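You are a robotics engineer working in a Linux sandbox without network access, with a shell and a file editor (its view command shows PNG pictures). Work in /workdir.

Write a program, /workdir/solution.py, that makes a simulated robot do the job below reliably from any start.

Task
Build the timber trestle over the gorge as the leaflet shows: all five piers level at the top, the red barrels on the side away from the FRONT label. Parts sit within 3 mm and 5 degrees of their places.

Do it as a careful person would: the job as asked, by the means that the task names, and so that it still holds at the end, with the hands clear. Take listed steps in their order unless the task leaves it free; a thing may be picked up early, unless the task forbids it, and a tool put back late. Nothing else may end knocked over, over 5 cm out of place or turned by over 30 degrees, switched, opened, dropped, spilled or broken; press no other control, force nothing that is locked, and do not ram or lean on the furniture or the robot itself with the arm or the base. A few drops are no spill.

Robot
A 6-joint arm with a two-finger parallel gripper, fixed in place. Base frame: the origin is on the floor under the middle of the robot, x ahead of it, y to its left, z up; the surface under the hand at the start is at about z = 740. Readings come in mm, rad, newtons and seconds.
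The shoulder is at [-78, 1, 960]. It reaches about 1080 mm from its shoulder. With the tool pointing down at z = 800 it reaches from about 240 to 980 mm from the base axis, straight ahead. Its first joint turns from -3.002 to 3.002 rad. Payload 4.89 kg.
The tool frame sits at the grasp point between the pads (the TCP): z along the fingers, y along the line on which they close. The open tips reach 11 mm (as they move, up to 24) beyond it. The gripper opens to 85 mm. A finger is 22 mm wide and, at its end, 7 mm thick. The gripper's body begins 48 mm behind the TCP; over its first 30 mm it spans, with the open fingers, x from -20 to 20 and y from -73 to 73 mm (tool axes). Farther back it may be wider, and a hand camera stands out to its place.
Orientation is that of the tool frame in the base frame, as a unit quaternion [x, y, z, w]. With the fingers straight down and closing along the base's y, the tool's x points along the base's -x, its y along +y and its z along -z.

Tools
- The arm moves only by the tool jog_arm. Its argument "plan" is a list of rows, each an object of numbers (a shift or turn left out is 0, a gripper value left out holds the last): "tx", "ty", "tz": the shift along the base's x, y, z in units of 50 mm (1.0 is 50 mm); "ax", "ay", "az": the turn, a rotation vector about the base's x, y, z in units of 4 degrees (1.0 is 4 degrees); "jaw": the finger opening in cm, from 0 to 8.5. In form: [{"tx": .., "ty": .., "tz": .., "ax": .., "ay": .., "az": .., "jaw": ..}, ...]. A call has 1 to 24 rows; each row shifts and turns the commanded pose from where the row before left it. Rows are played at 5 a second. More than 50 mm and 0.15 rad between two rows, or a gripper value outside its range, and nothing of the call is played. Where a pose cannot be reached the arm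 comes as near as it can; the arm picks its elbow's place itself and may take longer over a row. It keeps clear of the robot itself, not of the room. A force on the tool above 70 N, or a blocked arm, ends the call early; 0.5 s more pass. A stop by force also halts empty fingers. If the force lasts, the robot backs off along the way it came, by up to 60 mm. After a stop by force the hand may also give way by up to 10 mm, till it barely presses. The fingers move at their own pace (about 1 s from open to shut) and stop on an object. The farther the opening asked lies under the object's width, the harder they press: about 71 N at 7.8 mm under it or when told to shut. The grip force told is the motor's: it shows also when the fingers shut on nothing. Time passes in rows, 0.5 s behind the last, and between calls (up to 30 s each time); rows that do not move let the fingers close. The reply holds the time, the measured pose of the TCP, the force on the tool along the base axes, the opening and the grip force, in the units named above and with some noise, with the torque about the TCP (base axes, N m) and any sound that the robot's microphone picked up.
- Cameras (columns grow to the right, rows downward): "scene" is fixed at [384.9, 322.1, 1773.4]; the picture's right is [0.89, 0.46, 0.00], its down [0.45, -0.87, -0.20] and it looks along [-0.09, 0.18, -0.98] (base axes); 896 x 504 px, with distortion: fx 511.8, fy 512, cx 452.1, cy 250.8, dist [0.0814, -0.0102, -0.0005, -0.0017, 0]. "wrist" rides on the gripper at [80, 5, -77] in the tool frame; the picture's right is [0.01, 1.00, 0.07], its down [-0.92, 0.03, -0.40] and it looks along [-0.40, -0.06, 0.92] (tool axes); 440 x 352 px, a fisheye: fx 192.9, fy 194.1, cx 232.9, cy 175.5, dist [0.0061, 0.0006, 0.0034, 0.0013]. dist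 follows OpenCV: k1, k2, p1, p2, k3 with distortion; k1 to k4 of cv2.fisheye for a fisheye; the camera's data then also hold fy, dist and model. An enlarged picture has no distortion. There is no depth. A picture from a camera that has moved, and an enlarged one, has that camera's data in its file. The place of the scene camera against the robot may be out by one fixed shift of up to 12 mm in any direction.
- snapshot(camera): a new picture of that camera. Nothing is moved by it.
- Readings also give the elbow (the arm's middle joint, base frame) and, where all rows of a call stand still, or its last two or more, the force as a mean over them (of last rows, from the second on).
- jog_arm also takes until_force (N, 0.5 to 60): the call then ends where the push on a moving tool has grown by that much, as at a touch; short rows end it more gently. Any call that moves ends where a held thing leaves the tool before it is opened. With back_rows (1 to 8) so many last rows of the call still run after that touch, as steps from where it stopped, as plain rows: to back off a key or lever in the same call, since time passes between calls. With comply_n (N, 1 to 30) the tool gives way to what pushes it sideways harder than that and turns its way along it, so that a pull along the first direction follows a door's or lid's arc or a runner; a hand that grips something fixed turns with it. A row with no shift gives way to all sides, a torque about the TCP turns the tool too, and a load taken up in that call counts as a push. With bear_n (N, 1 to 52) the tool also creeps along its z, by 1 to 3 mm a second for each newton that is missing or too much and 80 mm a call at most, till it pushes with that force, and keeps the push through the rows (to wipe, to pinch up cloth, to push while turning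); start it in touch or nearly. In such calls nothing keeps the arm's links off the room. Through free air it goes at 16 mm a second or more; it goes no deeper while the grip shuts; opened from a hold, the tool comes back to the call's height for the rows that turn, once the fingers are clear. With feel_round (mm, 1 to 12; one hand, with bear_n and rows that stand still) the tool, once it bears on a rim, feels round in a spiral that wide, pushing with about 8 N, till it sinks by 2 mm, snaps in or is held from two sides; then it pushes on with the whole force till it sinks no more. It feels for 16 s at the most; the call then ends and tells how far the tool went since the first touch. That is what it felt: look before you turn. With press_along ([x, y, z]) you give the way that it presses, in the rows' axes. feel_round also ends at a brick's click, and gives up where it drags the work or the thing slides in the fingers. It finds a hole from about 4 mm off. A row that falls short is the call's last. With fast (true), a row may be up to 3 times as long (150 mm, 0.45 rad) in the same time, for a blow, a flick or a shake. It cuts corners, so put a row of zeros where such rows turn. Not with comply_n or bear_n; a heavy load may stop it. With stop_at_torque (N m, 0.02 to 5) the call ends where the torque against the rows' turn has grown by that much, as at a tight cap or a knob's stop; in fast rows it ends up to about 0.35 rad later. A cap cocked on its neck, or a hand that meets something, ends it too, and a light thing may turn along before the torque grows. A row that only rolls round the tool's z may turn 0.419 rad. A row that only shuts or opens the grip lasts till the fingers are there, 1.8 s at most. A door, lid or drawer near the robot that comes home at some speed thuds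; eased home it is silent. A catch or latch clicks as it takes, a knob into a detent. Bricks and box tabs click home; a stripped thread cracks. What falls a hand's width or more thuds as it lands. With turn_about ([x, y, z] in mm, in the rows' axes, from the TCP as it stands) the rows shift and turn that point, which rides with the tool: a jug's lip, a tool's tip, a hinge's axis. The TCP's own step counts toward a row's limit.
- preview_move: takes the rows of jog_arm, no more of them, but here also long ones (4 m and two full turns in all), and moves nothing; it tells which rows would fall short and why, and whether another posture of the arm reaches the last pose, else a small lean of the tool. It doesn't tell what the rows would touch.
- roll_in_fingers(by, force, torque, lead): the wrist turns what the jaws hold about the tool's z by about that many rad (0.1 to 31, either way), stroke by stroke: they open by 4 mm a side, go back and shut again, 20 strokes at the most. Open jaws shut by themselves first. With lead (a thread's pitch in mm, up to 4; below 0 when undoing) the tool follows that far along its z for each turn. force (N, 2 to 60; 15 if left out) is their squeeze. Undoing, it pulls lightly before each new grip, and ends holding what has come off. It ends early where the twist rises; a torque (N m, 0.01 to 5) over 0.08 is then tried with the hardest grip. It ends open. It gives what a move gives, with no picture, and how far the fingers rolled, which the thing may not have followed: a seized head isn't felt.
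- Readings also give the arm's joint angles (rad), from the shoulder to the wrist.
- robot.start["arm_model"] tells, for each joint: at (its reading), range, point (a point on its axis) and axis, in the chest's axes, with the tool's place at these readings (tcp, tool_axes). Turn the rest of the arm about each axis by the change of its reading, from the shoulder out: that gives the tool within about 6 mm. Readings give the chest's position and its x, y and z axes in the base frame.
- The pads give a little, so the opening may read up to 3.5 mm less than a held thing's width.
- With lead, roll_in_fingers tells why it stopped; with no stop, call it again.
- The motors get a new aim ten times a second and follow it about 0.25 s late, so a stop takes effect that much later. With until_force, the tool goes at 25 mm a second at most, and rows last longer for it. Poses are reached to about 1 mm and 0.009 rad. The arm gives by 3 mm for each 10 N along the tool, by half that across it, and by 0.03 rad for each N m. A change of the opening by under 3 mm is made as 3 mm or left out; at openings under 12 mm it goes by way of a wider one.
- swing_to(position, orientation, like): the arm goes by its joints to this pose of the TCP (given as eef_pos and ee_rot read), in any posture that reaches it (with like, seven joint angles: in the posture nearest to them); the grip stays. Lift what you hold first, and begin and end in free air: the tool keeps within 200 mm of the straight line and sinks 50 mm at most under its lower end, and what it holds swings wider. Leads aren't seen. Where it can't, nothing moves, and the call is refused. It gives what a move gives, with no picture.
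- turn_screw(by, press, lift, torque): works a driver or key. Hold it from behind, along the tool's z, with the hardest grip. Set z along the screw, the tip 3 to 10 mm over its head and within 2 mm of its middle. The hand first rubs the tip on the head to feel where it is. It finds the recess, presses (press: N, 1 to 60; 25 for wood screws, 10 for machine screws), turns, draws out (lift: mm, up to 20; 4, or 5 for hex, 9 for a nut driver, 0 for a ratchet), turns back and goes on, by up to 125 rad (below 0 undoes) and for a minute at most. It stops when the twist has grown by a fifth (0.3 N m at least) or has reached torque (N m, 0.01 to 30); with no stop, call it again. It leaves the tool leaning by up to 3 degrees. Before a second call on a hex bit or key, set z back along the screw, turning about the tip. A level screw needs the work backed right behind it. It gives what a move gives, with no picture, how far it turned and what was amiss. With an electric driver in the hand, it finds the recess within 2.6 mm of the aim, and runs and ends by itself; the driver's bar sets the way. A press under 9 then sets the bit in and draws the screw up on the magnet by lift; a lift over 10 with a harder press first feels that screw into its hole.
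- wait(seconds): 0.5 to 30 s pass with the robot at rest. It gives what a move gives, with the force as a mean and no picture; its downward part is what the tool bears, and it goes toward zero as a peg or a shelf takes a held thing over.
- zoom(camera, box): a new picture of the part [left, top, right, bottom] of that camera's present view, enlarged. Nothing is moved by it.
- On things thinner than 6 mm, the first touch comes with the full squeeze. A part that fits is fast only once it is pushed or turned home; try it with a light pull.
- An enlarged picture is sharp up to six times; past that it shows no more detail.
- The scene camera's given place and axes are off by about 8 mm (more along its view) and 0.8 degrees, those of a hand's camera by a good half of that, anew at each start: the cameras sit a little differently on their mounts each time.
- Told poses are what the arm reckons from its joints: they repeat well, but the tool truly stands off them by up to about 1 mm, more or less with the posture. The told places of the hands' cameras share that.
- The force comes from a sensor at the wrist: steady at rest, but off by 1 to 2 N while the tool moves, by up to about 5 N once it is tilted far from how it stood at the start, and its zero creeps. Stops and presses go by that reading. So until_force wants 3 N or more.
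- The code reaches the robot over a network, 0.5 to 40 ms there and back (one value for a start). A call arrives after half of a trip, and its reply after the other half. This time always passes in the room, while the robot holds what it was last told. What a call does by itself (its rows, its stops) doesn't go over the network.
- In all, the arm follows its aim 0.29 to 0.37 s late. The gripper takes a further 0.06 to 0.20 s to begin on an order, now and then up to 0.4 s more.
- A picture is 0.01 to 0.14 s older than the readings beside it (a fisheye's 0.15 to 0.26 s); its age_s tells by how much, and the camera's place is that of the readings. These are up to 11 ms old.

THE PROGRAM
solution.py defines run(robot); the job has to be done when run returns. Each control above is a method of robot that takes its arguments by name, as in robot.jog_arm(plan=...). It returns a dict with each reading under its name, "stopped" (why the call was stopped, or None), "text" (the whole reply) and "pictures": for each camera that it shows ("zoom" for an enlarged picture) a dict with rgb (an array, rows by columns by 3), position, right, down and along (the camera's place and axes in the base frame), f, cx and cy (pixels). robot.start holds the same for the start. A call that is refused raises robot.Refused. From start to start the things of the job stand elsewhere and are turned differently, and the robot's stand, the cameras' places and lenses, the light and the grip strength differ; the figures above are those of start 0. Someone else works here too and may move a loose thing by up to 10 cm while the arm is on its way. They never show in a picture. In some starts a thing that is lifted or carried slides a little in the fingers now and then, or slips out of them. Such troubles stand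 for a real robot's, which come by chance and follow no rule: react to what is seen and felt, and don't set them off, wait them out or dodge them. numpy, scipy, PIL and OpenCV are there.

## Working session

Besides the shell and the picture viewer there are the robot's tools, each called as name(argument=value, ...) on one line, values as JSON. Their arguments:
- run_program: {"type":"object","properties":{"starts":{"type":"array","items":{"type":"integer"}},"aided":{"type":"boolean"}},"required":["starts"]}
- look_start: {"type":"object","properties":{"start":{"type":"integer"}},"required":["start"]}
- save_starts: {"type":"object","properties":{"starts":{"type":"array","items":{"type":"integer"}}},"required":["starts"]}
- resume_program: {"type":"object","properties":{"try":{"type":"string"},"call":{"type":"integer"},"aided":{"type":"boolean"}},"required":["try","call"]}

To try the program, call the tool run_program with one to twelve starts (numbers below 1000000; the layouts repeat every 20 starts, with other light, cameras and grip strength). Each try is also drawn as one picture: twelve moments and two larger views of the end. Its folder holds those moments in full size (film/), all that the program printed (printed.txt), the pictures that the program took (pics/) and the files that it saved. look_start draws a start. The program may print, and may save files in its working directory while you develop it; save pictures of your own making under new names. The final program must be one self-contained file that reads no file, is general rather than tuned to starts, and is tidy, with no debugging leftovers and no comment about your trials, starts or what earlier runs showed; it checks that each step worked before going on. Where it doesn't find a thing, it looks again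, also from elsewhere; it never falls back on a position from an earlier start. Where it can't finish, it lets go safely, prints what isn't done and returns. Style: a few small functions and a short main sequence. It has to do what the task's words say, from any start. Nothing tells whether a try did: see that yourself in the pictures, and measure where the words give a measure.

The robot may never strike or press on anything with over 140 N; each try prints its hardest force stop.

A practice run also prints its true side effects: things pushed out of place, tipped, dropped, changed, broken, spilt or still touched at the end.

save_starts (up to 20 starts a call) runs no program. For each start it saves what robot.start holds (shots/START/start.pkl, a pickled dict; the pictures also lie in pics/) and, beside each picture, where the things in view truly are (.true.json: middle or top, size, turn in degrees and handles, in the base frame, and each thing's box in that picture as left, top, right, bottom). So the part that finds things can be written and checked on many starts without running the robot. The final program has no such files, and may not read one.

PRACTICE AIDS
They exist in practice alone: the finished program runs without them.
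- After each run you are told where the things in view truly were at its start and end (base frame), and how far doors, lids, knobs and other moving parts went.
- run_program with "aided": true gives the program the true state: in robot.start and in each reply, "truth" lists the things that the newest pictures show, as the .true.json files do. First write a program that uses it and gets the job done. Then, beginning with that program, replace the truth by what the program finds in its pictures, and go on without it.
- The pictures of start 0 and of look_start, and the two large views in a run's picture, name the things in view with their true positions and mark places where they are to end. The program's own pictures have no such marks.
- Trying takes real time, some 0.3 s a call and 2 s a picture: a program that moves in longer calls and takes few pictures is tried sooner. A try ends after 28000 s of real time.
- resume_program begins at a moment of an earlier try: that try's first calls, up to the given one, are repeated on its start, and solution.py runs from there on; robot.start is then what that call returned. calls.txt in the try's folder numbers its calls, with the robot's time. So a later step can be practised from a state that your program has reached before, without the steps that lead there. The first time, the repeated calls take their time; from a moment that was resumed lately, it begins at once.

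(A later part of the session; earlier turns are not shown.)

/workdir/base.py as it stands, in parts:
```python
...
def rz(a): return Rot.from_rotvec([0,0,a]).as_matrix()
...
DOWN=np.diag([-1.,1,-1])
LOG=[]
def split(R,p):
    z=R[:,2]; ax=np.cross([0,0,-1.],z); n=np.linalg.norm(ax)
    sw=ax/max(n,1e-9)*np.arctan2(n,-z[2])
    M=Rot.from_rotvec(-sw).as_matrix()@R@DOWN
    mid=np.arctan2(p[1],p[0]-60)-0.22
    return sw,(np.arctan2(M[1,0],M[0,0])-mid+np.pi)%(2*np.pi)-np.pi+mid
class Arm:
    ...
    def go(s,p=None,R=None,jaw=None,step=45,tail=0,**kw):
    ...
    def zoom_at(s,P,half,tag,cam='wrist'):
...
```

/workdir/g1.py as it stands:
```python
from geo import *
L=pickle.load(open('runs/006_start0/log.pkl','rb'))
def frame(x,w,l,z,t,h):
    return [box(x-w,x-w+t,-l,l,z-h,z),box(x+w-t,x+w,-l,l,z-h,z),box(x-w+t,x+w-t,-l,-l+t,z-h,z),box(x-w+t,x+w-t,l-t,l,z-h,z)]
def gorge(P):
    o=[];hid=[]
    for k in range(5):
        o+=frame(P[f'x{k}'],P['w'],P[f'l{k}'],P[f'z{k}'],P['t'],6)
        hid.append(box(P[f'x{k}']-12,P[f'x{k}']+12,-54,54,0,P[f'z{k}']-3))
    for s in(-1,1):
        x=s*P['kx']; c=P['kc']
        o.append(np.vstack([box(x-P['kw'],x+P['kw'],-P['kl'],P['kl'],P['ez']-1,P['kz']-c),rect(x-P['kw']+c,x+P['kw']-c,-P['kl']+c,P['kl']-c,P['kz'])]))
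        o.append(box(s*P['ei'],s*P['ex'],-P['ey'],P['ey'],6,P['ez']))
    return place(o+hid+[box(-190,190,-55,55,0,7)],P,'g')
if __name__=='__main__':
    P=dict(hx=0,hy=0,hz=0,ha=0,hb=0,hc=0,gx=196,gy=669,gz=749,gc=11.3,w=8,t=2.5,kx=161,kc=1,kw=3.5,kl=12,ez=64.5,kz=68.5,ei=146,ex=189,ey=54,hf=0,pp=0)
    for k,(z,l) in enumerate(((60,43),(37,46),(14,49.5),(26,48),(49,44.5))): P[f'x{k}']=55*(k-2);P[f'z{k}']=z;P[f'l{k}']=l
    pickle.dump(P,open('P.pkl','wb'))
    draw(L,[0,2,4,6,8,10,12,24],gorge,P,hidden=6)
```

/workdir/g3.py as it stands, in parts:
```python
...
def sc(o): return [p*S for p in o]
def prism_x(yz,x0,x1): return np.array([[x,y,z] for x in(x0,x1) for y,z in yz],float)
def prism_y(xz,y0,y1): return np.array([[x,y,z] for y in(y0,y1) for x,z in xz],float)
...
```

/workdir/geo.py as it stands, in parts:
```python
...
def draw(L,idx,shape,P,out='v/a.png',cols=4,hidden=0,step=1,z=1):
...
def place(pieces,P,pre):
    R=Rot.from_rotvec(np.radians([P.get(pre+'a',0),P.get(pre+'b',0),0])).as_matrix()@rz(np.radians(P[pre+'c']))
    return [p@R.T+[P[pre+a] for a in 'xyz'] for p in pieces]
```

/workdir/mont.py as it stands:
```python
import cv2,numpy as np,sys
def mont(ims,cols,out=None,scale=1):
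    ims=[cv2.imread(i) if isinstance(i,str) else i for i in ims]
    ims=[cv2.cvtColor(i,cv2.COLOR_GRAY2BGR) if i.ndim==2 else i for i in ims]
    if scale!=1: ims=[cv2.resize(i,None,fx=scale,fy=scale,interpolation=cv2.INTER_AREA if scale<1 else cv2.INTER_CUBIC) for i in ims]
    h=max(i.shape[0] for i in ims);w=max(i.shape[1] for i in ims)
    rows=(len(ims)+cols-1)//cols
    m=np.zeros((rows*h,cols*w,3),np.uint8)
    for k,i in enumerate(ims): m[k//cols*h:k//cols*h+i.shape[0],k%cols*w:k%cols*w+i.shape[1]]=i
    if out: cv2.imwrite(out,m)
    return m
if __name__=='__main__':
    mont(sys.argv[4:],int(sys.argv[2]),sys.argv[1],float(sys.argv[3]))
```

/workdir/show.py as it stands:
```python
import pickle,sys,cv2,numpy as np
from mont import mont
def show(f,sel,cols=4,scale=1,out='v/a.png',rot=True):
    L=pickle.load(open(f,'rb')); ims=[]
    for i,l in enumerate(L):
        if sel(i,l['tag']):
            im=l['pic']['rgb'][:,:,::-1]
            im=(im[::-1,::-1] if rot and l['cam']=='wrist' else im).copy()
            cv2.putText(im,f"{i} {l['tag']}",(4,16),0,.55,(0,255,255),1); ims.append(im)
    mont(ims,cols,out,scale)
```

View /workdir/v/a.png

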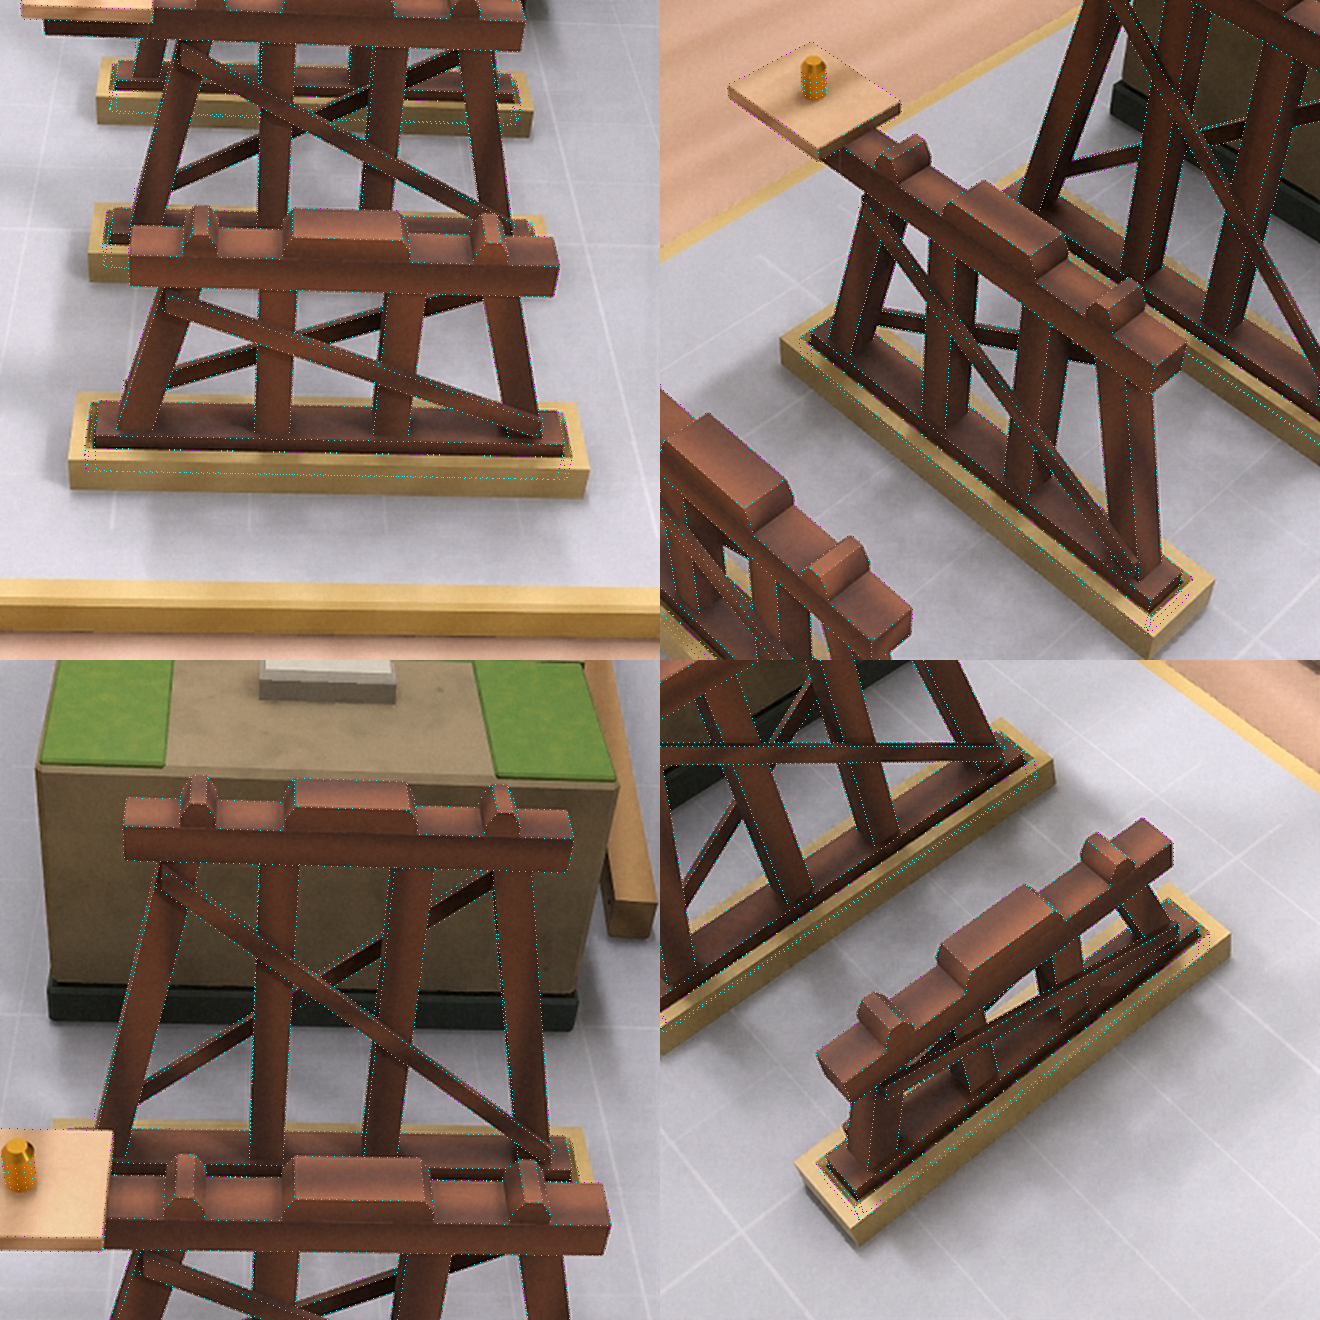

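```bash
cd /workdir; python3 - <<'E'
s=open('g3.py').read().split('\n')
keep=[l for l in s if not l.startswith(('P=fit','P.update','print','pickle.dump','draw','for nm','    p=rz','P=pickle'))]
open('g3lib.py','w').write('\n'.join(keep))
E
cat > g4.py <<'E'
from g3lib import *
P=pickle.load(open('P3.pkl','rb'))
P.update(gz=748.55,Z=748.55,w=8,t=1.9,c=1.2,cz=1.2,z0=67.2,ez=66.3,kz=72.3,kc=1.2,b0=0,bz=11,H0=40,sill=10,bbz=13.5,hw=9,hl=46.4,ht=3,hz_=7)
idx=list(range(25))
P=fit(L,idx,gorge2,P,pose,sig=(2,1.5,1),hidden=5,step=3)
P=fit(L,idx,gorge2,P,{**pose,**{n:.3 for n in 'S w t c cz z0 l0 kc kw kl ez kz ei ex ey bx by bz b0 sh'.split()}},sig=(1,.8,.7),hidden=5,step=3)
idx=[i for i in range(25,50) if i!=45]
P=fit(L,idx,piers,P,{**po,**{n:.5 for n in sh}},sig=(2,1.5,1,.8),hidden=1)
def abut(P):
    x,y,H=P['ax_'],P['ay_'],P['aH']; w=P['aw']
    o=[box(-x,x,-y,y,0,H),prism_y([(-x,H),(-x,P['aT']),(-x+w-P['ac_'],P['aT']),(-x+w,P['aT']-P['acz']),(-x+w,H)],-y,y)]
    h,c,cz=P['alh'],P['alc'],P['alz']
    for y0,y1 in((-P['a1'],P['a1']),(P['a2'],P['a3']),(-P['a3'],-P['a2'])):
        o.append(prism_x([(y0,H),(y1,H),(y0,H+h-cz),(y1,H+h-cz),(y0+c,H+h),(y1-c,H+h)],P['al0'],P['al1']))
    return place(sc(o),P,'U')
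sa=dict(ax_=13,ay_=29,aH=33,aw=7,aT=48,ac_=2,acz=3,alh=4.5,alc=1.6,alz=3,a1=10.6,a2=21.4,a3=27,al0=-1,al1=11)
P.update(sa);P.update(Ux=574,Uy=558,Uz=748.55,Uc=-30)
idx=list(range(50,56))
P=fit(L,idx,abut,P,dict(Ux=2,Uy=2,Uc=2),sig=(8,6,4),viewsd=0)
P=fit(L,idx,abut,P,{**dict(Ux=2,Uy=2,Uc=2),**{n:1.5 for n in sa}},sig=(6,5,4,3,2,1.5,1),step=1)
ims=draw(L,[51,55],abut,P,z=1.3)
def deck(P):
    l,w=P['dl'],P['dw']; z0,z1=P['dz0'],P['dz1']; o=[]
    for x in np.linspace(-1,1,P['N'])*P['dtx']: o.append(box(x-P['dt'],x+P['dt'],-w,w,z0,z1))
    for s in(-1,1):
        o.append(box(-l,l,s*P['dgi'],s*P['dgo'],z1,P['dgz'])); o.append(box(-P['drl'],P['drl'],s*P['dr']-P['drw'],s*P['dr']+P['drw'],z1,P['drz']))
    return place(sc(o),P,'K')
sd=dict(dl=86.3,dw=28.5,dz0=4,dz1=9,dtx=83.3,dt=3,dgi=24.5,dgo=28.5,dgz=12.5,dr=16.5,drw=1,drz=13.4,drl=86.3)
idx=list(range(62,74))
for N in (15,16,17,18):
    Q=dict(P); Q.update(sd);Q.update(Kx=-55,Ky=502,Kz=748.55,Kc=0,N=N)
    Q=fit(L,idx,deck,Q,dict(Kx=1,Ky=1,Kc=1),sig=(4,3,2),viewsd=0)
P.update(sd);P.update(Kx=-55,Ky=502,Kz=748.55,Kc=0,N=17)
P=fit(L,idx,deck,P,{**dict(Kx=1,Ky=1,Kc=1),**{n:1 for n in sd}},sig=(5,4,3,2,1.5,1))
ims+=draw(L,[62,71],deck,P,z=1.3)
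def strg(P):
    w,h,c=P['sw'],P['sh_'],P['sc_']
    return place(sc([prism_x([(-w,h),(w,h),(-w,c),(w,c),(-w+c,0),(w-c,0)],-173,173)]),P,'T')
P.update(Tx=224,Ty=532,Tz=748.55,Tc=11.3,sw=5,sh_=12,sc_=1.2)
P=fit(L,list(range(74,80)),strg,P,dict(Tx=2,Ty=2),sig=(10,6,4,3),viewsd=0)
P=fit(L,list(range(74,80)),strg,P,dict(Tx=2,Ty=2,Tc=1,sw=1,sh_=1,sc_=1),sig=(4,3,2,1.5,1),step=1)
ims+=draw(L,[79],strg,P,z=1.3)
def barrel(P):
    an=np.arange(24)*np.pi/12
    return place(sc([np.array([[r*np.cos(a),r*np.sin(a),z] for a in an for r,z in((P['r0'],0),(P['r1'],P['bh']*.2),(P['r1'],P['bh']*.8),(P['r0'],P['bh']))])]),P,'R')
P.update(Rx=499,Ry=586,Rz=748.55,Rc=0,r0=6.3,r1=7.2,bh=19)
P=fit(L,list(range(56,62)),barrel,P,dict(Rx=2,Ry=2,r0=1,r1=1,bh=1),sig=(6,4,3,2,1.5,1),step=1)
ims+=draw(L,[57],barrel,P,z=1.3)
mont(ims,3,'v/a.png')
pickle.dump(P,open('P4.pkl','wb'))
E
time python3 g4.py
```

```text
n 12797 support 0.70 rms 0.47 hx=1.87 hy=-1.29 hz=1.66 ha=0.18 hb=0.12 hc=-0.61 gx=195.67 gy=669.51 gc=11.36 | view rms [0.23 0.24 0.19]
n 12636 support 0.71 rms 0.27 hx=1.88 hy=-1.35 hz=2.02 ha=0.18 hb=0.12 hc=-0.61 gx=195.67 gy=669.48 gc=11.36 S=95.01 w=8.04 t=1.92 c=1.36 cz=1.53 z0=67.05 l0=45.24 kc=1.26 kw=4.06 kl=14.02 ez=66.17 kz=72.32 ei=153.32 ex=198.74 ey=56.53 bx=199.93 by=57.77 bz=11.23 b0=0.43 sh=8.00 | view rms [0.23 0.25 0.22]
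n 30007 support 0.59 rms 0.39 Ax=-144.10 Ay=601.15 Ac=11.35 Ah=-364.80 Bx=-88.20 By=612.43 Bc=11.35 Bh=-304.80 Cx=-32.29 Cy=623.73 Cc=11.39 Ch=-244.78 Dx=423.69 Dy=715.28 Dc=11.40 Dh=244.82 Ex=479.60 Ey=726.55 Ec=11.42 Eh=304.86 H0=40.04 b0_=41.72 th=4.01 st=4.57 cap=36.03 cape=55.97 caph=6.73 sill=10.10 l1=10.64 l2=21.38 l3=27.12 lt=4.03 lh=4.65 lc=1.63 lcz=2.96 ot=26.97 ob=34.66 it=11.03 ib=10.99 pw=3.23 pt=3.18 bt=30.08 btz=9.86 bb=36.58 bbz=13.67 bw=1.83 bx_=4.44 px=9.94 p0=35.03 p1=59.10 ph=2.97 pin=47.07 pr=2.16 pinh=9.70 hw=8.94 hl=46.29 hz_=8.10 ht=2.93 is=0.01 | view rms [0.23 0.31 0.25]
n 1529 support 0.70 rms 1.75 Ux=573.79 Uy=558.22 Uc=-30.22 | view rms [0. 0. 0.]
n 3446 support 0.63 rms 0.32 Ux=573.73 Uy=558.28 Uc=-30.15 ax_=13.03 ay_=29.03 aH=31.50 aw=7.07 aT=48.54 ac_=2.00 acz=3.04 alh=5.05 alc=1.64 alz=2.90 a1=10.66 a2=21.37 a3=27.10 al0=-1.01 al1=11.07 | view rms [0.12 0.14 0.15]
n 13955 support 0.71 rms 1.06 Kx=-54.56 Ky=502.73 Kc=-0.34 | view rms [0. 0. 0.]
n 13920 support 0.71 rms 1.08 Kx=-54.59 Ky=502.74 Kc=-0.35 | view rms [0. 0. 0.]
n 14215 support 0.70 rms 1.07 Kx=-54.52 Ky=502.73 Kc=-0.34 | view rms [0. 0. 0.]
n 14310 support 0.70 rms 1.11 Kx=-53.47 Ky=502.73 Kc=-0.33 | view rms [0. 0. 0.]
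n 17326 support 0.50 rms 0.71 Kx=-54.87 Ky=502.67 Kc=-0.30 dl=86.68 dw=28.33 dz0=4.70 dz1=9.29 dtx=84.22 dt=2.32 dgi=24.56 dgo=28.50 dgz=12.70 dr=17.00 drw=0.01 drz=12.16 drl=86.40 | view rms [0.25 0.21 0.25]
n 678 support 0.82 rms 0.96 Tx=223.41 Ty=532.15 | view rms [0. 0. 0.]
n 1358 support 0.71 rms 0.46 Tx=223.42 Ty=531.78 Tc=11.36 sw=5.01 sh_=12.04 sc_=0.29 | view rms [0.22 0.18 0.22]
n 413 support 0.80 rms 0.47 Rx=498.73 Ry=585.89 r0=6.47 r1=7.17 bh=18.83 | view rms [0.28 0.3  0.19]
real	0m9.348s
user	0m13.067s
sys	0m0.136s
```

View /workdir/v/a.png

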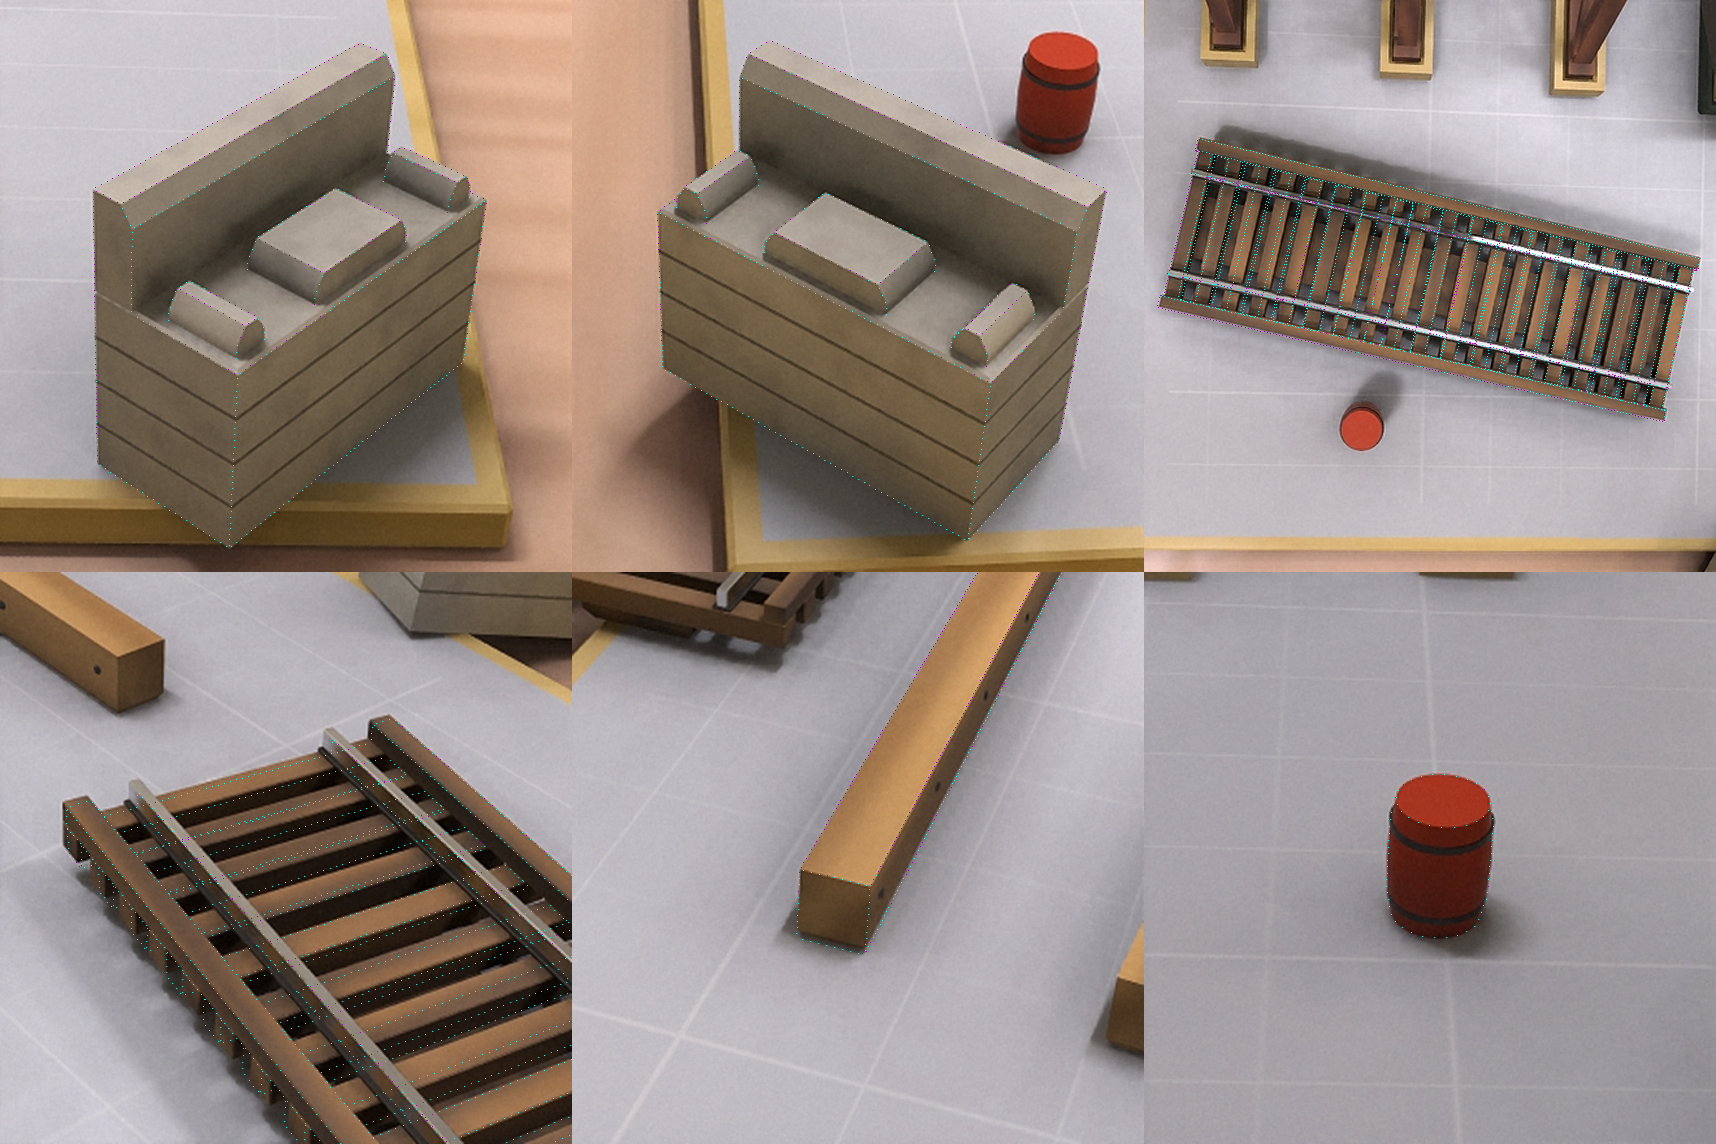

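```bash
cd /workdir; cat > body.py <<'E'
def run(robot):
    a=Arm(robot)
    Z=748.55
    def reach(w): return 24-56.7+np.sqrt(57**2-(w/2-6)**2)
    def tool(z,x):
        z=np.array(z,float); z/=np.linalg.norm(z); y=np.cross(z,x); y/=np.linalg.norm(y); return np.array([np.cross(y,z),y,z]).T
    def turn(p,R):
        w=Rot.from_matrix(R@a.cR.T).as_rotvec(); d=np.array(p)-a.cp; n=int(max(np.linalg.norm(w)/.14,np.linalg.norm(d)/45))+1
        a.last=robot.jog_arm(plan=[dict(zip(('tx','ty','tz','ax','ay','az'),map(float,np.r_[d/n/50,np.degrees(w)/n/4])))]*n); print('turn',a.p-p); a.cp,a.cR=a.p,a.R
    try:
        S=np.array([330,600,1150.])
        H=rz(np.pi/2)@DOWN
        a.go(S,H)
        F=tool([0,1,0],[0,0,-1])
        turn(S,F)
        for R in (F,F@rz(np.pi/2)):
            turn(S,R)
            for j in (85,65,40,20,0) if R is F else (85,20):
                a.go(jaw=j,tail=5); a.zoom_at(S-R[:,2]*85,125,f'grip{j}','scene')
                if R is F: a.zoom_at(S+R[:,2]*10,75,f'wgrip{j}')
        turn(S,F); turn(S,H)
        for name,P,yaw,w,tip,half in (('deck',(-54.9,502.7),-.3,54,2.5,90),('abut',(573.7,558.3),59.85,24.7,14,40),('abut2',(573.7,558.3),149.85,55,14,40),('barrel',(498.7,585.9),90,13.6,5,15),('pier',(-32.3,623.7),101.4,7.6,66,60),('str',(223.4,531.8),11.36,9.5,2,60)):
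            R=rz(np.radians(yaw))@DOWN; p=np.r_[P,Z+tip+reach(w)]
            a.go(p+[0,0,130],R,jaw=w+14); a.go(p+[0,0,20]); a.verbose=True
            a.go(p,step=10,until_force=8); a.zoom_at(p+[0,0,-15],60,name+'_pre')
            a.go(jaw=max(w-6,0),tail=4); a.zoom_at(p+[0,0,-15],60,name+'_grip')
            a.go(p+[0,0,130]); a.zoom_at(a.p+[0,0,-15],100,name+'_held'); a.verbose=False
            if name!='abut2':
                a.go(S,H); U=tool([0,1,.75],[0,0,-1]); turn(S+[0,100,100],U); a.zoom_at(a.p+U[:,2]*20,half,name+'_under','scene')
                turn(S+[0,100,100],U@rz(np.pi/2)); a.zoom_at(a.p+U[:,2]*20,half,name+'_under','scene'); turn(S+[0,100,100],U); turn(S,H)
            a.go(p+[0,0,130],R); a.zoom_at(a.p+[0,0,-15],100,name+'_held');a.go(p+[0,0,12]); a.verbose=True
            r=a.go(p-[0,0,3],step=2,until_force=5); print(r['text'][:600])
            a.go(jaw=w+14,tail=3); a.go(p+[0,0,130]); a.verbose=False
        a.verbose=True
        p=np.array([440,620,Z+24.]); a.go(p+[0,0,130],H,jaw=0); a.go(p+[0,0,6]); 
        for k in range(9): a.go(a.cp-[0,0,1],tail=3)
        a.go(p+[0,0,200])
    finally: pickle.dump(LOG,open('log.pkl','wb'))
E
cat base.py body.py > solution.py
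cat > g5.py <<'E'
exec(open('g4.py').read().split('P=pickle')[0]); s=open('g4.py').read(); exec(s[s.index('def deck'):s.index('for N in')])
P=pickle.load(open('P4.pkl','rb'))
for N in (18,19):
    Q=dict(P); Q.update(N=N,dt=2.5,dtx=84,dr=16.5,drw=1,drz=13.5,dz0=4.5,dz1=9.2)
    Q=fit(L,idx,deck,Q,{**dict(Kx=1,Ky=1,Kc=1),**{n:.5 for n in sd}},sig=(2,1.5,1,.8))
E
python3 g5.py
```

```text
n 15508 support 0.51 rms 0.57 Kx=-54.83 Ky=502.66 Kc=-0.29 dl=86.67 dw=28.39 dz0=4.98 dz1=9.37 dtx=84.38 dt=2.40 dgi=24.55 dgo=28.47 dgz=12.79 dr=16.90 drw=0.95 drz=13.26 drl=86.42 | view rms [0.16 0.14 0.19]
n 15568 support 0.79 rms 0.33 Kx=-54.77 Ky=502.59 Kc=-0.30 dl=86.53 dw=28.48 dz0=5.02 dz1=9.33 dtx=84.06 dt=2.49 dgi=24.56 dgo=28.47 dgz=12.79 dr=16.91 drw=0.96 drz=13.26 drl=86.35 | view rms [0.19 0.16 0.21]
```

run_program(starts=[0], aided=true)

```text
start 0: the program ran to its end; ended at 240 s after 156 calls; force stops 0; side effects: trestle deck0 was dropped, not set down; picture: runs/007_start0/film.png
truly, at the start (base frame, mm): shortest timber pier middle [480.0, 726.0, 770.0], turned -169.0 degrees; medium timber pier middle [-89.0, 619.0, 784.0], turned 11.0 degrees; tallest timber pier middle [-32.0, 624.0, 793.0], turned -169.0 degrees; tall timber pier middle [423.0, 721.0, 789.0], turned 11.0 degrees; short timber pier middle [-144.0, 601.0, 775.0], turned -169.0 degrees; stone abutment middle [70.0, 413.0, 768.0], turned -11.0 degrees; long stringer middle [219.0, 587.0, 754.0], turned -173.0 degrees; track deck middle [-55.0, 502.0, 755.0], turned 180.0 degrees; red water barrel middle [-67.0, 453.0, 758.0], turned -132.0 degrees; stone abutment middle [574.0, 558.0, 772.0], turned 150.0 degrees; long stringer middle [224.0, 532.0, 754.0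], turned -169.0 degrees; track deck middle [254.0, 483.0, 755.0], turned 10.0 degrees; red water barrel middle [499.0, 586.0, 758.0], turned -139.0 degrees; plaster gorge middle [196.0, 669.0, 783.0], turned 11.0 degrees; trestle kit board middle [207.0, 614.0, 748.0], turned 11.0 degrees
truly, at the end (base frame, mm): shortest timber pier middle [480.0, 727.0, 770.0], turned -169.0 degrees; medium timber pier middle [-89.0, 619.0, 784.0], turned 11.0 degrees; tallest timber pier middle [-32.0, 624.0, 793.0], turned -169.0 degrees; tall timber pier middle [423.0, 721.0, 789.0], turned 11.0 degrees; short timber pier middle [-144.0, 601.0, 775.0], turned -169.0 degrees; stone abutment middle [70.0, 413.0, 768.0], turned -11.0 degrees; long stringer middle [219.0, 588.0, 754.0], turned -173.0 degrees; track deck middle [-3.0, 517.0, 755.0], turned -167.0 degrees; red water barrel middle [-67.0, 453.0, 758.0], turned -132.0 degrees; stone abutment middle [574.0, 558.0, 772.0], turned 150.0 degrees; long stringer middle [224.0, 534.0, 761.0], turned -169.0 degrees; track deck middle [254.0, 483.0, 755.0], turned 10.0 degrees; red water barrel middle [499.0, 586.0, 758.0], turned -139.0 degrees; plaster gorge middle [196.0, 669.0, 783.0], turned 11.0 degrees; trestle kit board middle [207.0, 614.0, 748.0], turned 11.0 degrees; trestle leaflet middle [236.0, 896.0, 873.0], turned 11.0 degrees
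pped in row 7: the force on the tool changed by as much as was asked; the commanded pose now lies on the row's line, as far along as the tool got
time_s: 219.4
eef_pos: [224.1, 532.4, 778.2]
ee_rot: [-0.098, 0.995, 0.0, -0.005]
force: [0.6, 0.4, 2.0]
ft_torque: [-0.08, 0.18, -0.02]
gripper_width: 9.6
finger_force: 47.0
joint angles: [1.025, 0.501, 0.0, 1.99, 2.485, 1.562, 0.829]
elbow: [160.0, 177.9, 1333.2]
joints allow a turn about the tool's z of: [2.094, -3.84]
chest position: [-0.0, 0.1, 960.1]
chest axes: [[1.0, 0.0, 0.0], [0.0, 1.0, 0.0], [0.0, 0.0, 1.0]]
stopped in row 7: the force on the tool changed by as much as was asked; the commanded pose now lies on the row's line, as far along as the tool got
go 1 t 221.0 [224.1 532.3 778.3] err [ 0.  -0.1  0.1] [ 0.13 -0.1  -0.  ] [-0.2, 0.1, 0.8] [-0.04, -0.01, 0.0] 23.2 0.0 None
go 3 t 222.2 [223.4 531.5 904.6] err [ 0.   -0.3  -0.24] [ 0.27 -0.43 -0.  ] [0.2, 0.1, 0.0] [-0.04, 0.05, 0.02] 23.2 0.1 None
go 10 t 224.8 [441.2 619.8 902.3] err [ 1.2  -0.2  -0.25] [0.08 0.08 0.  ] [-0.1, 0.2, 0.3] [-0.06, -0.03, 0.0] 0.0 52.6 None
go 3 t 226.0 [440.9 619.9 778.6] err [ 0.9  -0.1   0.05] [ 0.16 -0.   -0.16] [0.3, 0.1, 0.8] [-0.03, 0.06, 0.0] 0.0 52.8 None
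go 1 t 227.4 [440.9 619.6 777.4] err [ 0.9  -0.4  -0.15] [ 0.24 -0.08 -0.16] [-0.2, 0.0, 0.8] [-0.04, -0.01, -0.01] 0.0 52.7 None
go 1 t 228.8 [440.9 620.  776.4] err [ 0.9   0.   -0.15] [ 0.24 -0.08 -0.16] [-0.2, 0.1, 0.5] [-0.03, 0.0, 0.0] 0.0 52.4 None
go 1 t 230.2 [440.9 619.8 775.4] err [ 0.9  -0.2  -0.15] [ 0.24 -0.08 -0.16] [0.3, 0.2, 0.7] [-0.05, 0.06, 0.01] 0.0 53.0 None
go 1 t 231.6 [440.6 619.9 774.5] err [ 0.6  -0.1  -0.05] [ 0.24 -0.08 -0.16] [0.2, -0.3, 0.4] [0.02, 0.05, 0.0] 0.0 52.9 None
go 1 t 232.9 [440.7 619.9 773.5] err [ 0.7  -0.1  -0.05] [ 0.24 -0.08 -0.16] [-0.1, 0.2, 0.7] [-0.06, 0.0, 0.01] 0.0 53.0 None
go 1 t 234.3 [440.8 619.8 772.5] err [ 0.8  -0.2  -0.05] [ 0.24 -0.08 -0.16] [0.1, 0.1, 0.7] [-0.04, 0.02, 0.01] 0.0 53.3 None
go 1 t 235.8 [440.9 619.8 772.3] err [ 0.9  -0.2   0.75] [ 0.24 -0.08 -0.16] [0.4, 0.5, 3.2] [-0.06, 0.04, 0.01] 0.0 60.8 None
go 1 t 237.2 [440.9 619.8 772.3] err [ 0.9  -0.2   1.75] [ 0.08 -0.08 -0.16] [-0.4, -0.1, 5.7] [-0.09, 0.02, 0.0] 0.0 61.1 None
go 1 t 238.6 [440.9 619.8 772.2] err [ 0.9  -0.2   2.65] [ 0.08 -0.08 -0.16] [-0.8, -0.5, 7.7] [-0.12, 0.04, -0.01] 0.0 61.0 None
go 5 t 240.2 [440.5 619.7 972.1] err [ 0.5  -0.3  -0.45] [ 0.24 -0.08 -0.16] [-0.3, -0.2, -0.7] [0.01, -0.04, 0.01] 0.0 52.5 None
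```

```bash
cd /workdir; grep -E '^(go|stopped)' runs/007_start0/printed.txt | cut -c1-250 | head -52; python3 -c "
from show import *
f='runs/007_start0/log.pkl'
show(f,lambda i,t:t.startswith('grip') and i in(0,4,8,10,11) or t=='deck_under' ,3,scale=.66,out='v/a.png')
show(f,lambda i,t:t.endswith('_under') and not t.startswith('deck'),4,scale=.5,out='v/b.png')
show(f,lambda i,t:t.endswith(('_held','_grip')),6,scale=.66,out='v/c.png',rot=False)
"
```

```text
go 2 t 40.3 [-55.3 501.7 771.3] err [-0.4  -1.   -0.04] [ 0.23 -0.12  0.19] [-0.1, 0.5, 1.1] [-0.07, 0.0, 0.01] 68.4 0.1 None
go 1 t 42.5 [-55.3 501.6 771.4] err [-0.4  -1.1   0.06] [ 0.23 -0.12  0.19] [-0.2, 0.3, 1.2] [-0.07, -0.02, 0.0] 53.9 40.0 None
go 3 t 43.8 [-55.1 502.1 901. ] err [-0.2  -0.6  -0.34] [ 0.23 -0.12  0.19] [-0.4, -0.2, -0.7] [0.02, -0.05, -0.01] 53.9 40.4 None
go 12 t 63.7 [-39.3 507.2 911.2] err [15.6   4.5   9.86] [ 0.11 -0.34  3.85] [-0.1, 0.5, 0.3] [-0.05, 0.0, -0.01] 47.3 0.1 stopped in row 12: the held thing left the tool; the commanded pose is now the measured one
go 8 t 66.2 [-55.  502.4 782.1] err [-0.1  -0.3  13.76] [-0.    0.11  0.  ] [-0.1, 0.2, 1.5] [-0.06, 0.0, -0.01] 47.3 0.4 stopped in row 4: the force on the tool changed by as much as was asked; the commanded pose now lies on the row's line, as far a
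stopped in row 4: the force on the tool changed by as much as was asked; the commanded pose now lies on the row's line, as far along as the tool got
go 1 t 68.0 [-55.  502.4 782.2] err [0.  0.  0.1] [0. 0. 0.] [-0.2, 0.1, 0.7] [-0.03, -0.01, -0.01] 68.4 0.1 None
go 3 t 69.2 [-54.9 502.2 901.3] err [ 0.   -0.5  -0.04] [0.11 0.   0.  ] [0.2, 0.1, 0.2] [-0.03, 0.02, -0.02] 68.4 0.1 None
go 2 t 75.4 [573.3 557.9 785.6] err [-0.4 -0.4 -0.9] [-0.04 -0.16 -0.01] [0.0, -0.1, 1.0] [-0.03, 0.01, 0.0] 38.3 0.0 None
go 1 t 77.6 [573.3 557.9 785.7] err [-0.4 -0.4 -0.8] [-0.04 -0.16 -0.01] [0.0, -0.1, 0.7] [-0.01, 0.02, 0.0] 24.9 40.4 None
go 3 t 78.9 [573.7 558.2 916. ] err [ 0.  -0.1 -0.5] [-0.06  0.1  -0.01] [-0.4, 0.4, -0.2] [-0.07, -0.04, -0.03] 24.9 39.8 None
go 8 t 99.9 [574.  558.8 792.4] err [0.3 0.5 8.9] [-0.1  -0.06 -0.26] [-0.6, 0.2, 1.0] [-0.07, -0.04, 0.0] 24.9 39.7 stopped in row 6: the force on the tool changed by as much as was asked; the commanded pose now lies on the row's line, as far along 
stopped in row 6: the force on the tool changed by as much as was asked; the commanded pose now lies on the row's line, as far along as the tool got
go 1 t 101.5 [574.  558.8 792.5] err [0.  0.  0.1] [0. 0. 0.] [-0.3, 0.2, 0.7] [-0.04, -0.03, 0.0] 38.3 0.2 None
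go 3 t 102.7 [573.8 558.1 916.6] err [ 0.1 -0.2  0.1] [ 0.16 -0.04  0.  ] [-0.2, 0.7, -0.2] [-0.11, -0.04, -0.03] 38.3 0.0 None
go 2 t 108.3 [573.8 558.1 782.4] err [ 0.1  -0.2  -0.24] [0.03 0.11 0.02] [-0.1, 0.0, 0.8] [0.02, 0.0, 0.0] 69.6 0.0 None
go 1 t 110.5 [573.8 558.1 782.7] err [ 0.1  -0.2   0.06] [0.03 0.11 0.02] [-0.1, 0.1, 1.1] [-0.03, 0.0, -0.01] 55.1 39.8 None
go 3 t 111.7 [573.9 558.  912.7] err [ 0.2  -0.3   0.06] [0.03 0.11 0.02] [-0.2, 0.1, -0.3] [-0.02, -0.02, -0.01] 55.1 39.9 None
go 8 t 116.2 [574.  558.1 782.9] err [ 0.3  -0.2   3.26] [0.03 0.11 0.02] [-0.4, 0.2, 0.8] [-0.07, -0.02, -0.01] 55.1 39.5 stopped in row 8: the force on the tool changed by as much as was asked; the commanded pose now lies on the row's line, as far 
stopped in row 8: the force on the tool changed by as much as was asked; the commanded pose now lies on the row's line, as far along as the tool got
go 1 t 118.0 [574.1 558.1 782.9] err [0.1 0.  0. ] [0. 0. 0.] [-0.3, -0.1, 0.7] [0.0, -0.03, -0.01] 68.7 0.1 None
go 3 t 119.2 [574.1 558.3 912.6] err [ 0.4   0.   -0.04] [ 0.11 -0.03 -0.  ] [0.0, 0.0, -0.2] [-0.01, 0.03, -0.02] 68.7 0.2 None
go 2 t 124.0 [498.8 586.6 777.8] err [ 0.1   0.7  -0.04] [0.   0.16 0.  ] [-0.1, 0.1, 0.4] [-0.03, -0.01, 0.0] 27.5 0.1 None
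go 1 t 126.2 [498.8 586.6 777.9] err [0.1  0.7  0.06] [0.   0.16 0.  ] [0.0, -0.2, 3.1] [-0.02, 0.03, 0.0] 13.6 37.4 None
go 3 t 127.4 [498.4 586.2 907.2] err [-0.3   0.3  -0.64] [0.   0.16 0.  ] [0.2, 0.3, -0.3] [-0.07, 0.03, -0.02] 13.6 36.9 None
go 8 t 148.8 [499.2 585.9 777.7] err [0.5  0.   2.86] [0.24 0.08 0.08] [0.0, 0.2, 0.9] [-0.05, 0.0, 0.03] 13.6 37.5 stopped in row 8: the force on the tool changed by as much as was asked; the commanded pose now lies on the row's line, as far along a
stopped in row 8: the force on the tool changed by as much as was asked; the commanded pose now lies on the row's line, as far along as the tool got
go 1 t 150.6 [499.2 586.  777.7] err [0.  0.1 0. ] [0. 0. 0.] [-0.1, 0.2, 0.8] [-0.04, -0.02, 0.03] 27.3 0.0 None
go 3 t 151.8 [498.6 585.4 908.5] err [-0.1  -0.5   0.66] [0. 0. 0.] [0.3, -0.1, 0.0] [0.01, 0.07, -0.01] 27.3 0.1 None
go 2 t 159.1 [-31.4 624.  839.6] err [0.9  0.3  0.79] [-0.25  0.06 -0.37] [0.3, -0.2, 1.1] [0.01, 0.05, 0.01] 21.2 0.0 None
go 1 t 161.5 [-31.4 624.  839.6] err [0.9  0.3  0.79] [-0.25  0.06 -0.37] [-0.2, 0.2, 0.7] [-0.05, 0.02, 0.01] 7.2 70.9 None
go 3 t 162.8 [-31.8 623.9 969.5] err [0.5  0.2  0.69] [-0.25  0.06 -0.37] [-0.2, 0.2, 0.1] [-0.04, -0.04, -0.02] 7.2 70.7 None
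go 8 t 184.9 [-31.8 623.7 844.7] err [0.5  0.   8.89] [ 0.06  0.25 -0.28] [-0.1, 0.2, -0.4] [-0.03, -0.01, 0.0] 7.2 70.9 stopped in row 6: the force on the tool changed by as much as was asked; the commanded pose now lies on the row's line, as far al
stopped in row 6: the force on the tool changed by as much as was asked; the commanded pose now lies on the row's line, as far along as the tool got
go 1 t 186.7 [-31.8 623.7 844.6] err [ 0.   0.  -0.1] [0. 0. 0.] [0.0, 0.2, -0.2] [-0.03, 0.01, 0.0] 22.0 0.0 None
go 3 t 187.9 [-32.1 623.3 969.2] err [ 0.2  -0.4   0.39] [ 0.09 -0.07 -0.  ] [-0.1, -0.2, -0.3] [-0.01, 0.0, -0.01] 22.0 0.0 None
go 2 t 193.7 [223.1 531.1 775.4] err [-0.3  -0.7   0.56] [-0.11 -0.01 -0.11] [-0.1, 0.4, 0.6] [-0.07, -0.01, 0.02] 22.0 0.0 None
go 1 t 195.9 [223.1 531.1 775.4] err [-0.3  -0.7   0.56] [-0.11 -0.01  0.  ] [0.0, 0.2, 0.5] [-0.03, 0.0, 0.03] 9.6 47.9 None
go 3 t 197.1 [223.  531.1 905.2] err [-0.4  -0.7   0.36] [ 0.    0.   -0.11] [-0.2, 0.1, -0.1] [-0.05, -0.02, 0.0] 9.6 47.5 None
go 8 t 219.4 [224.1 532.4 778.2] err [0.7  0.6  6.36] [-0.06  0.57 -0.11] [0.6, 0.4, 2.0] [-0.08, 0.18, -0.02] 9.6 47.0 stopped in row 7: the force on the tool changed by as much as was asked; the commanded pose now lies on the row's line, as far alo
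stopped in row 7: the force on the tool changed by as much as was asked; the commanded pose now lies on the row's line, as far along as the tool got
go 1 t 221.0 [224.1 532.3 778.3] err [ 0.  -0.1  0.1] [ 0.13 -0.1  -0.  ] [-0.2, 0.1, 0.8] [-0.04, -0.01, 0.0] 23.2 0.0 None
go 3 t 222.2 [223.4 531.5 904.6] err [ 0.   -0.3  -0.24] [ 0.27 -0.43 -0.  ] [0.2, 0.1, 0.0] [-0.04, 0.05, 0.02] 23.2 0.1 None
go 10 t 224.8 [441.2 619.8 902.3] err [ 1.2  -0.2  -0.25] [0.08 0.08 0.  ] [-0.1, 0.2, 0.3] [-0.06, -0.03, 0.0] 0.0 52.6 None
go 3 t 226.0 [440.9 619.9 778.6] err [ 0.9  -0.1   0.05] [ 0.16 -0.   -0.16] [0.3, 0.1, 0.8] [-0.03, 0.06, 0.0] 0.0 52.8 None
go 1 t 227.4 [440.9 619.6 777.4] err [ 0.9  -0.4  -0.15] [ 0.24 -0.08 -0.16] [-0.2, 0.0, 0.8] [-0.04, -0.01, -0.01] 0.0 52.7 None
go 1 t 228.8 [440.9 620.  776.4] err [ 0.9   0.   -0.15] [ 0.24 -0.08 -0.16] [-0.2, 0.1, 0.5] [-0.03, 0.0, 0.0] 0.0 52.4 None
go 1 t 230.2 [440.9 619.8 775.4] err [ 0.9  -0.2  -0.15] [ 0.24 -0.08 -0.16] [0.3, 0.2, 0.7] [-0.05, 0.06, 0.01] 0.0 53.0 None
go 1 t 231.6 [440.6 619.9 774.5] err [ 0.6  -0.1  -0.05] [ 0.24 -0.08 -0.16] [0.2, -0.3, 0.4] [0.02, 0.05, 0.0] 0.0 52.9 None
go 1 t 232.9 [440.7 619.9 773.5] err [ 0.7  -0.1  -0.05] [ 0.24 -0.08 -0.16] [-0.1, 0.2, 0.7] [-0.06, 0.0, 0.01] 0.0 53.0 None
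go 1 t 234.3 [440.8 619.8 772.5] err [ 0.8  -0.2  -0.05] [ 0.24 -0.08 -0.16] [0.1, 0.1, 0.7] [-0.04, 0.02, 0.01] 0.0 53.3 None
go 1 t 235.8 [440.9 619.8 772.3] err [ 0.9  -0.2   0.75] [ 0.24 -0.08 -0.16] [0.4, 0.5, 3.2] [-0.06, 0.04, 0.01] 0.0 60.8 None
```

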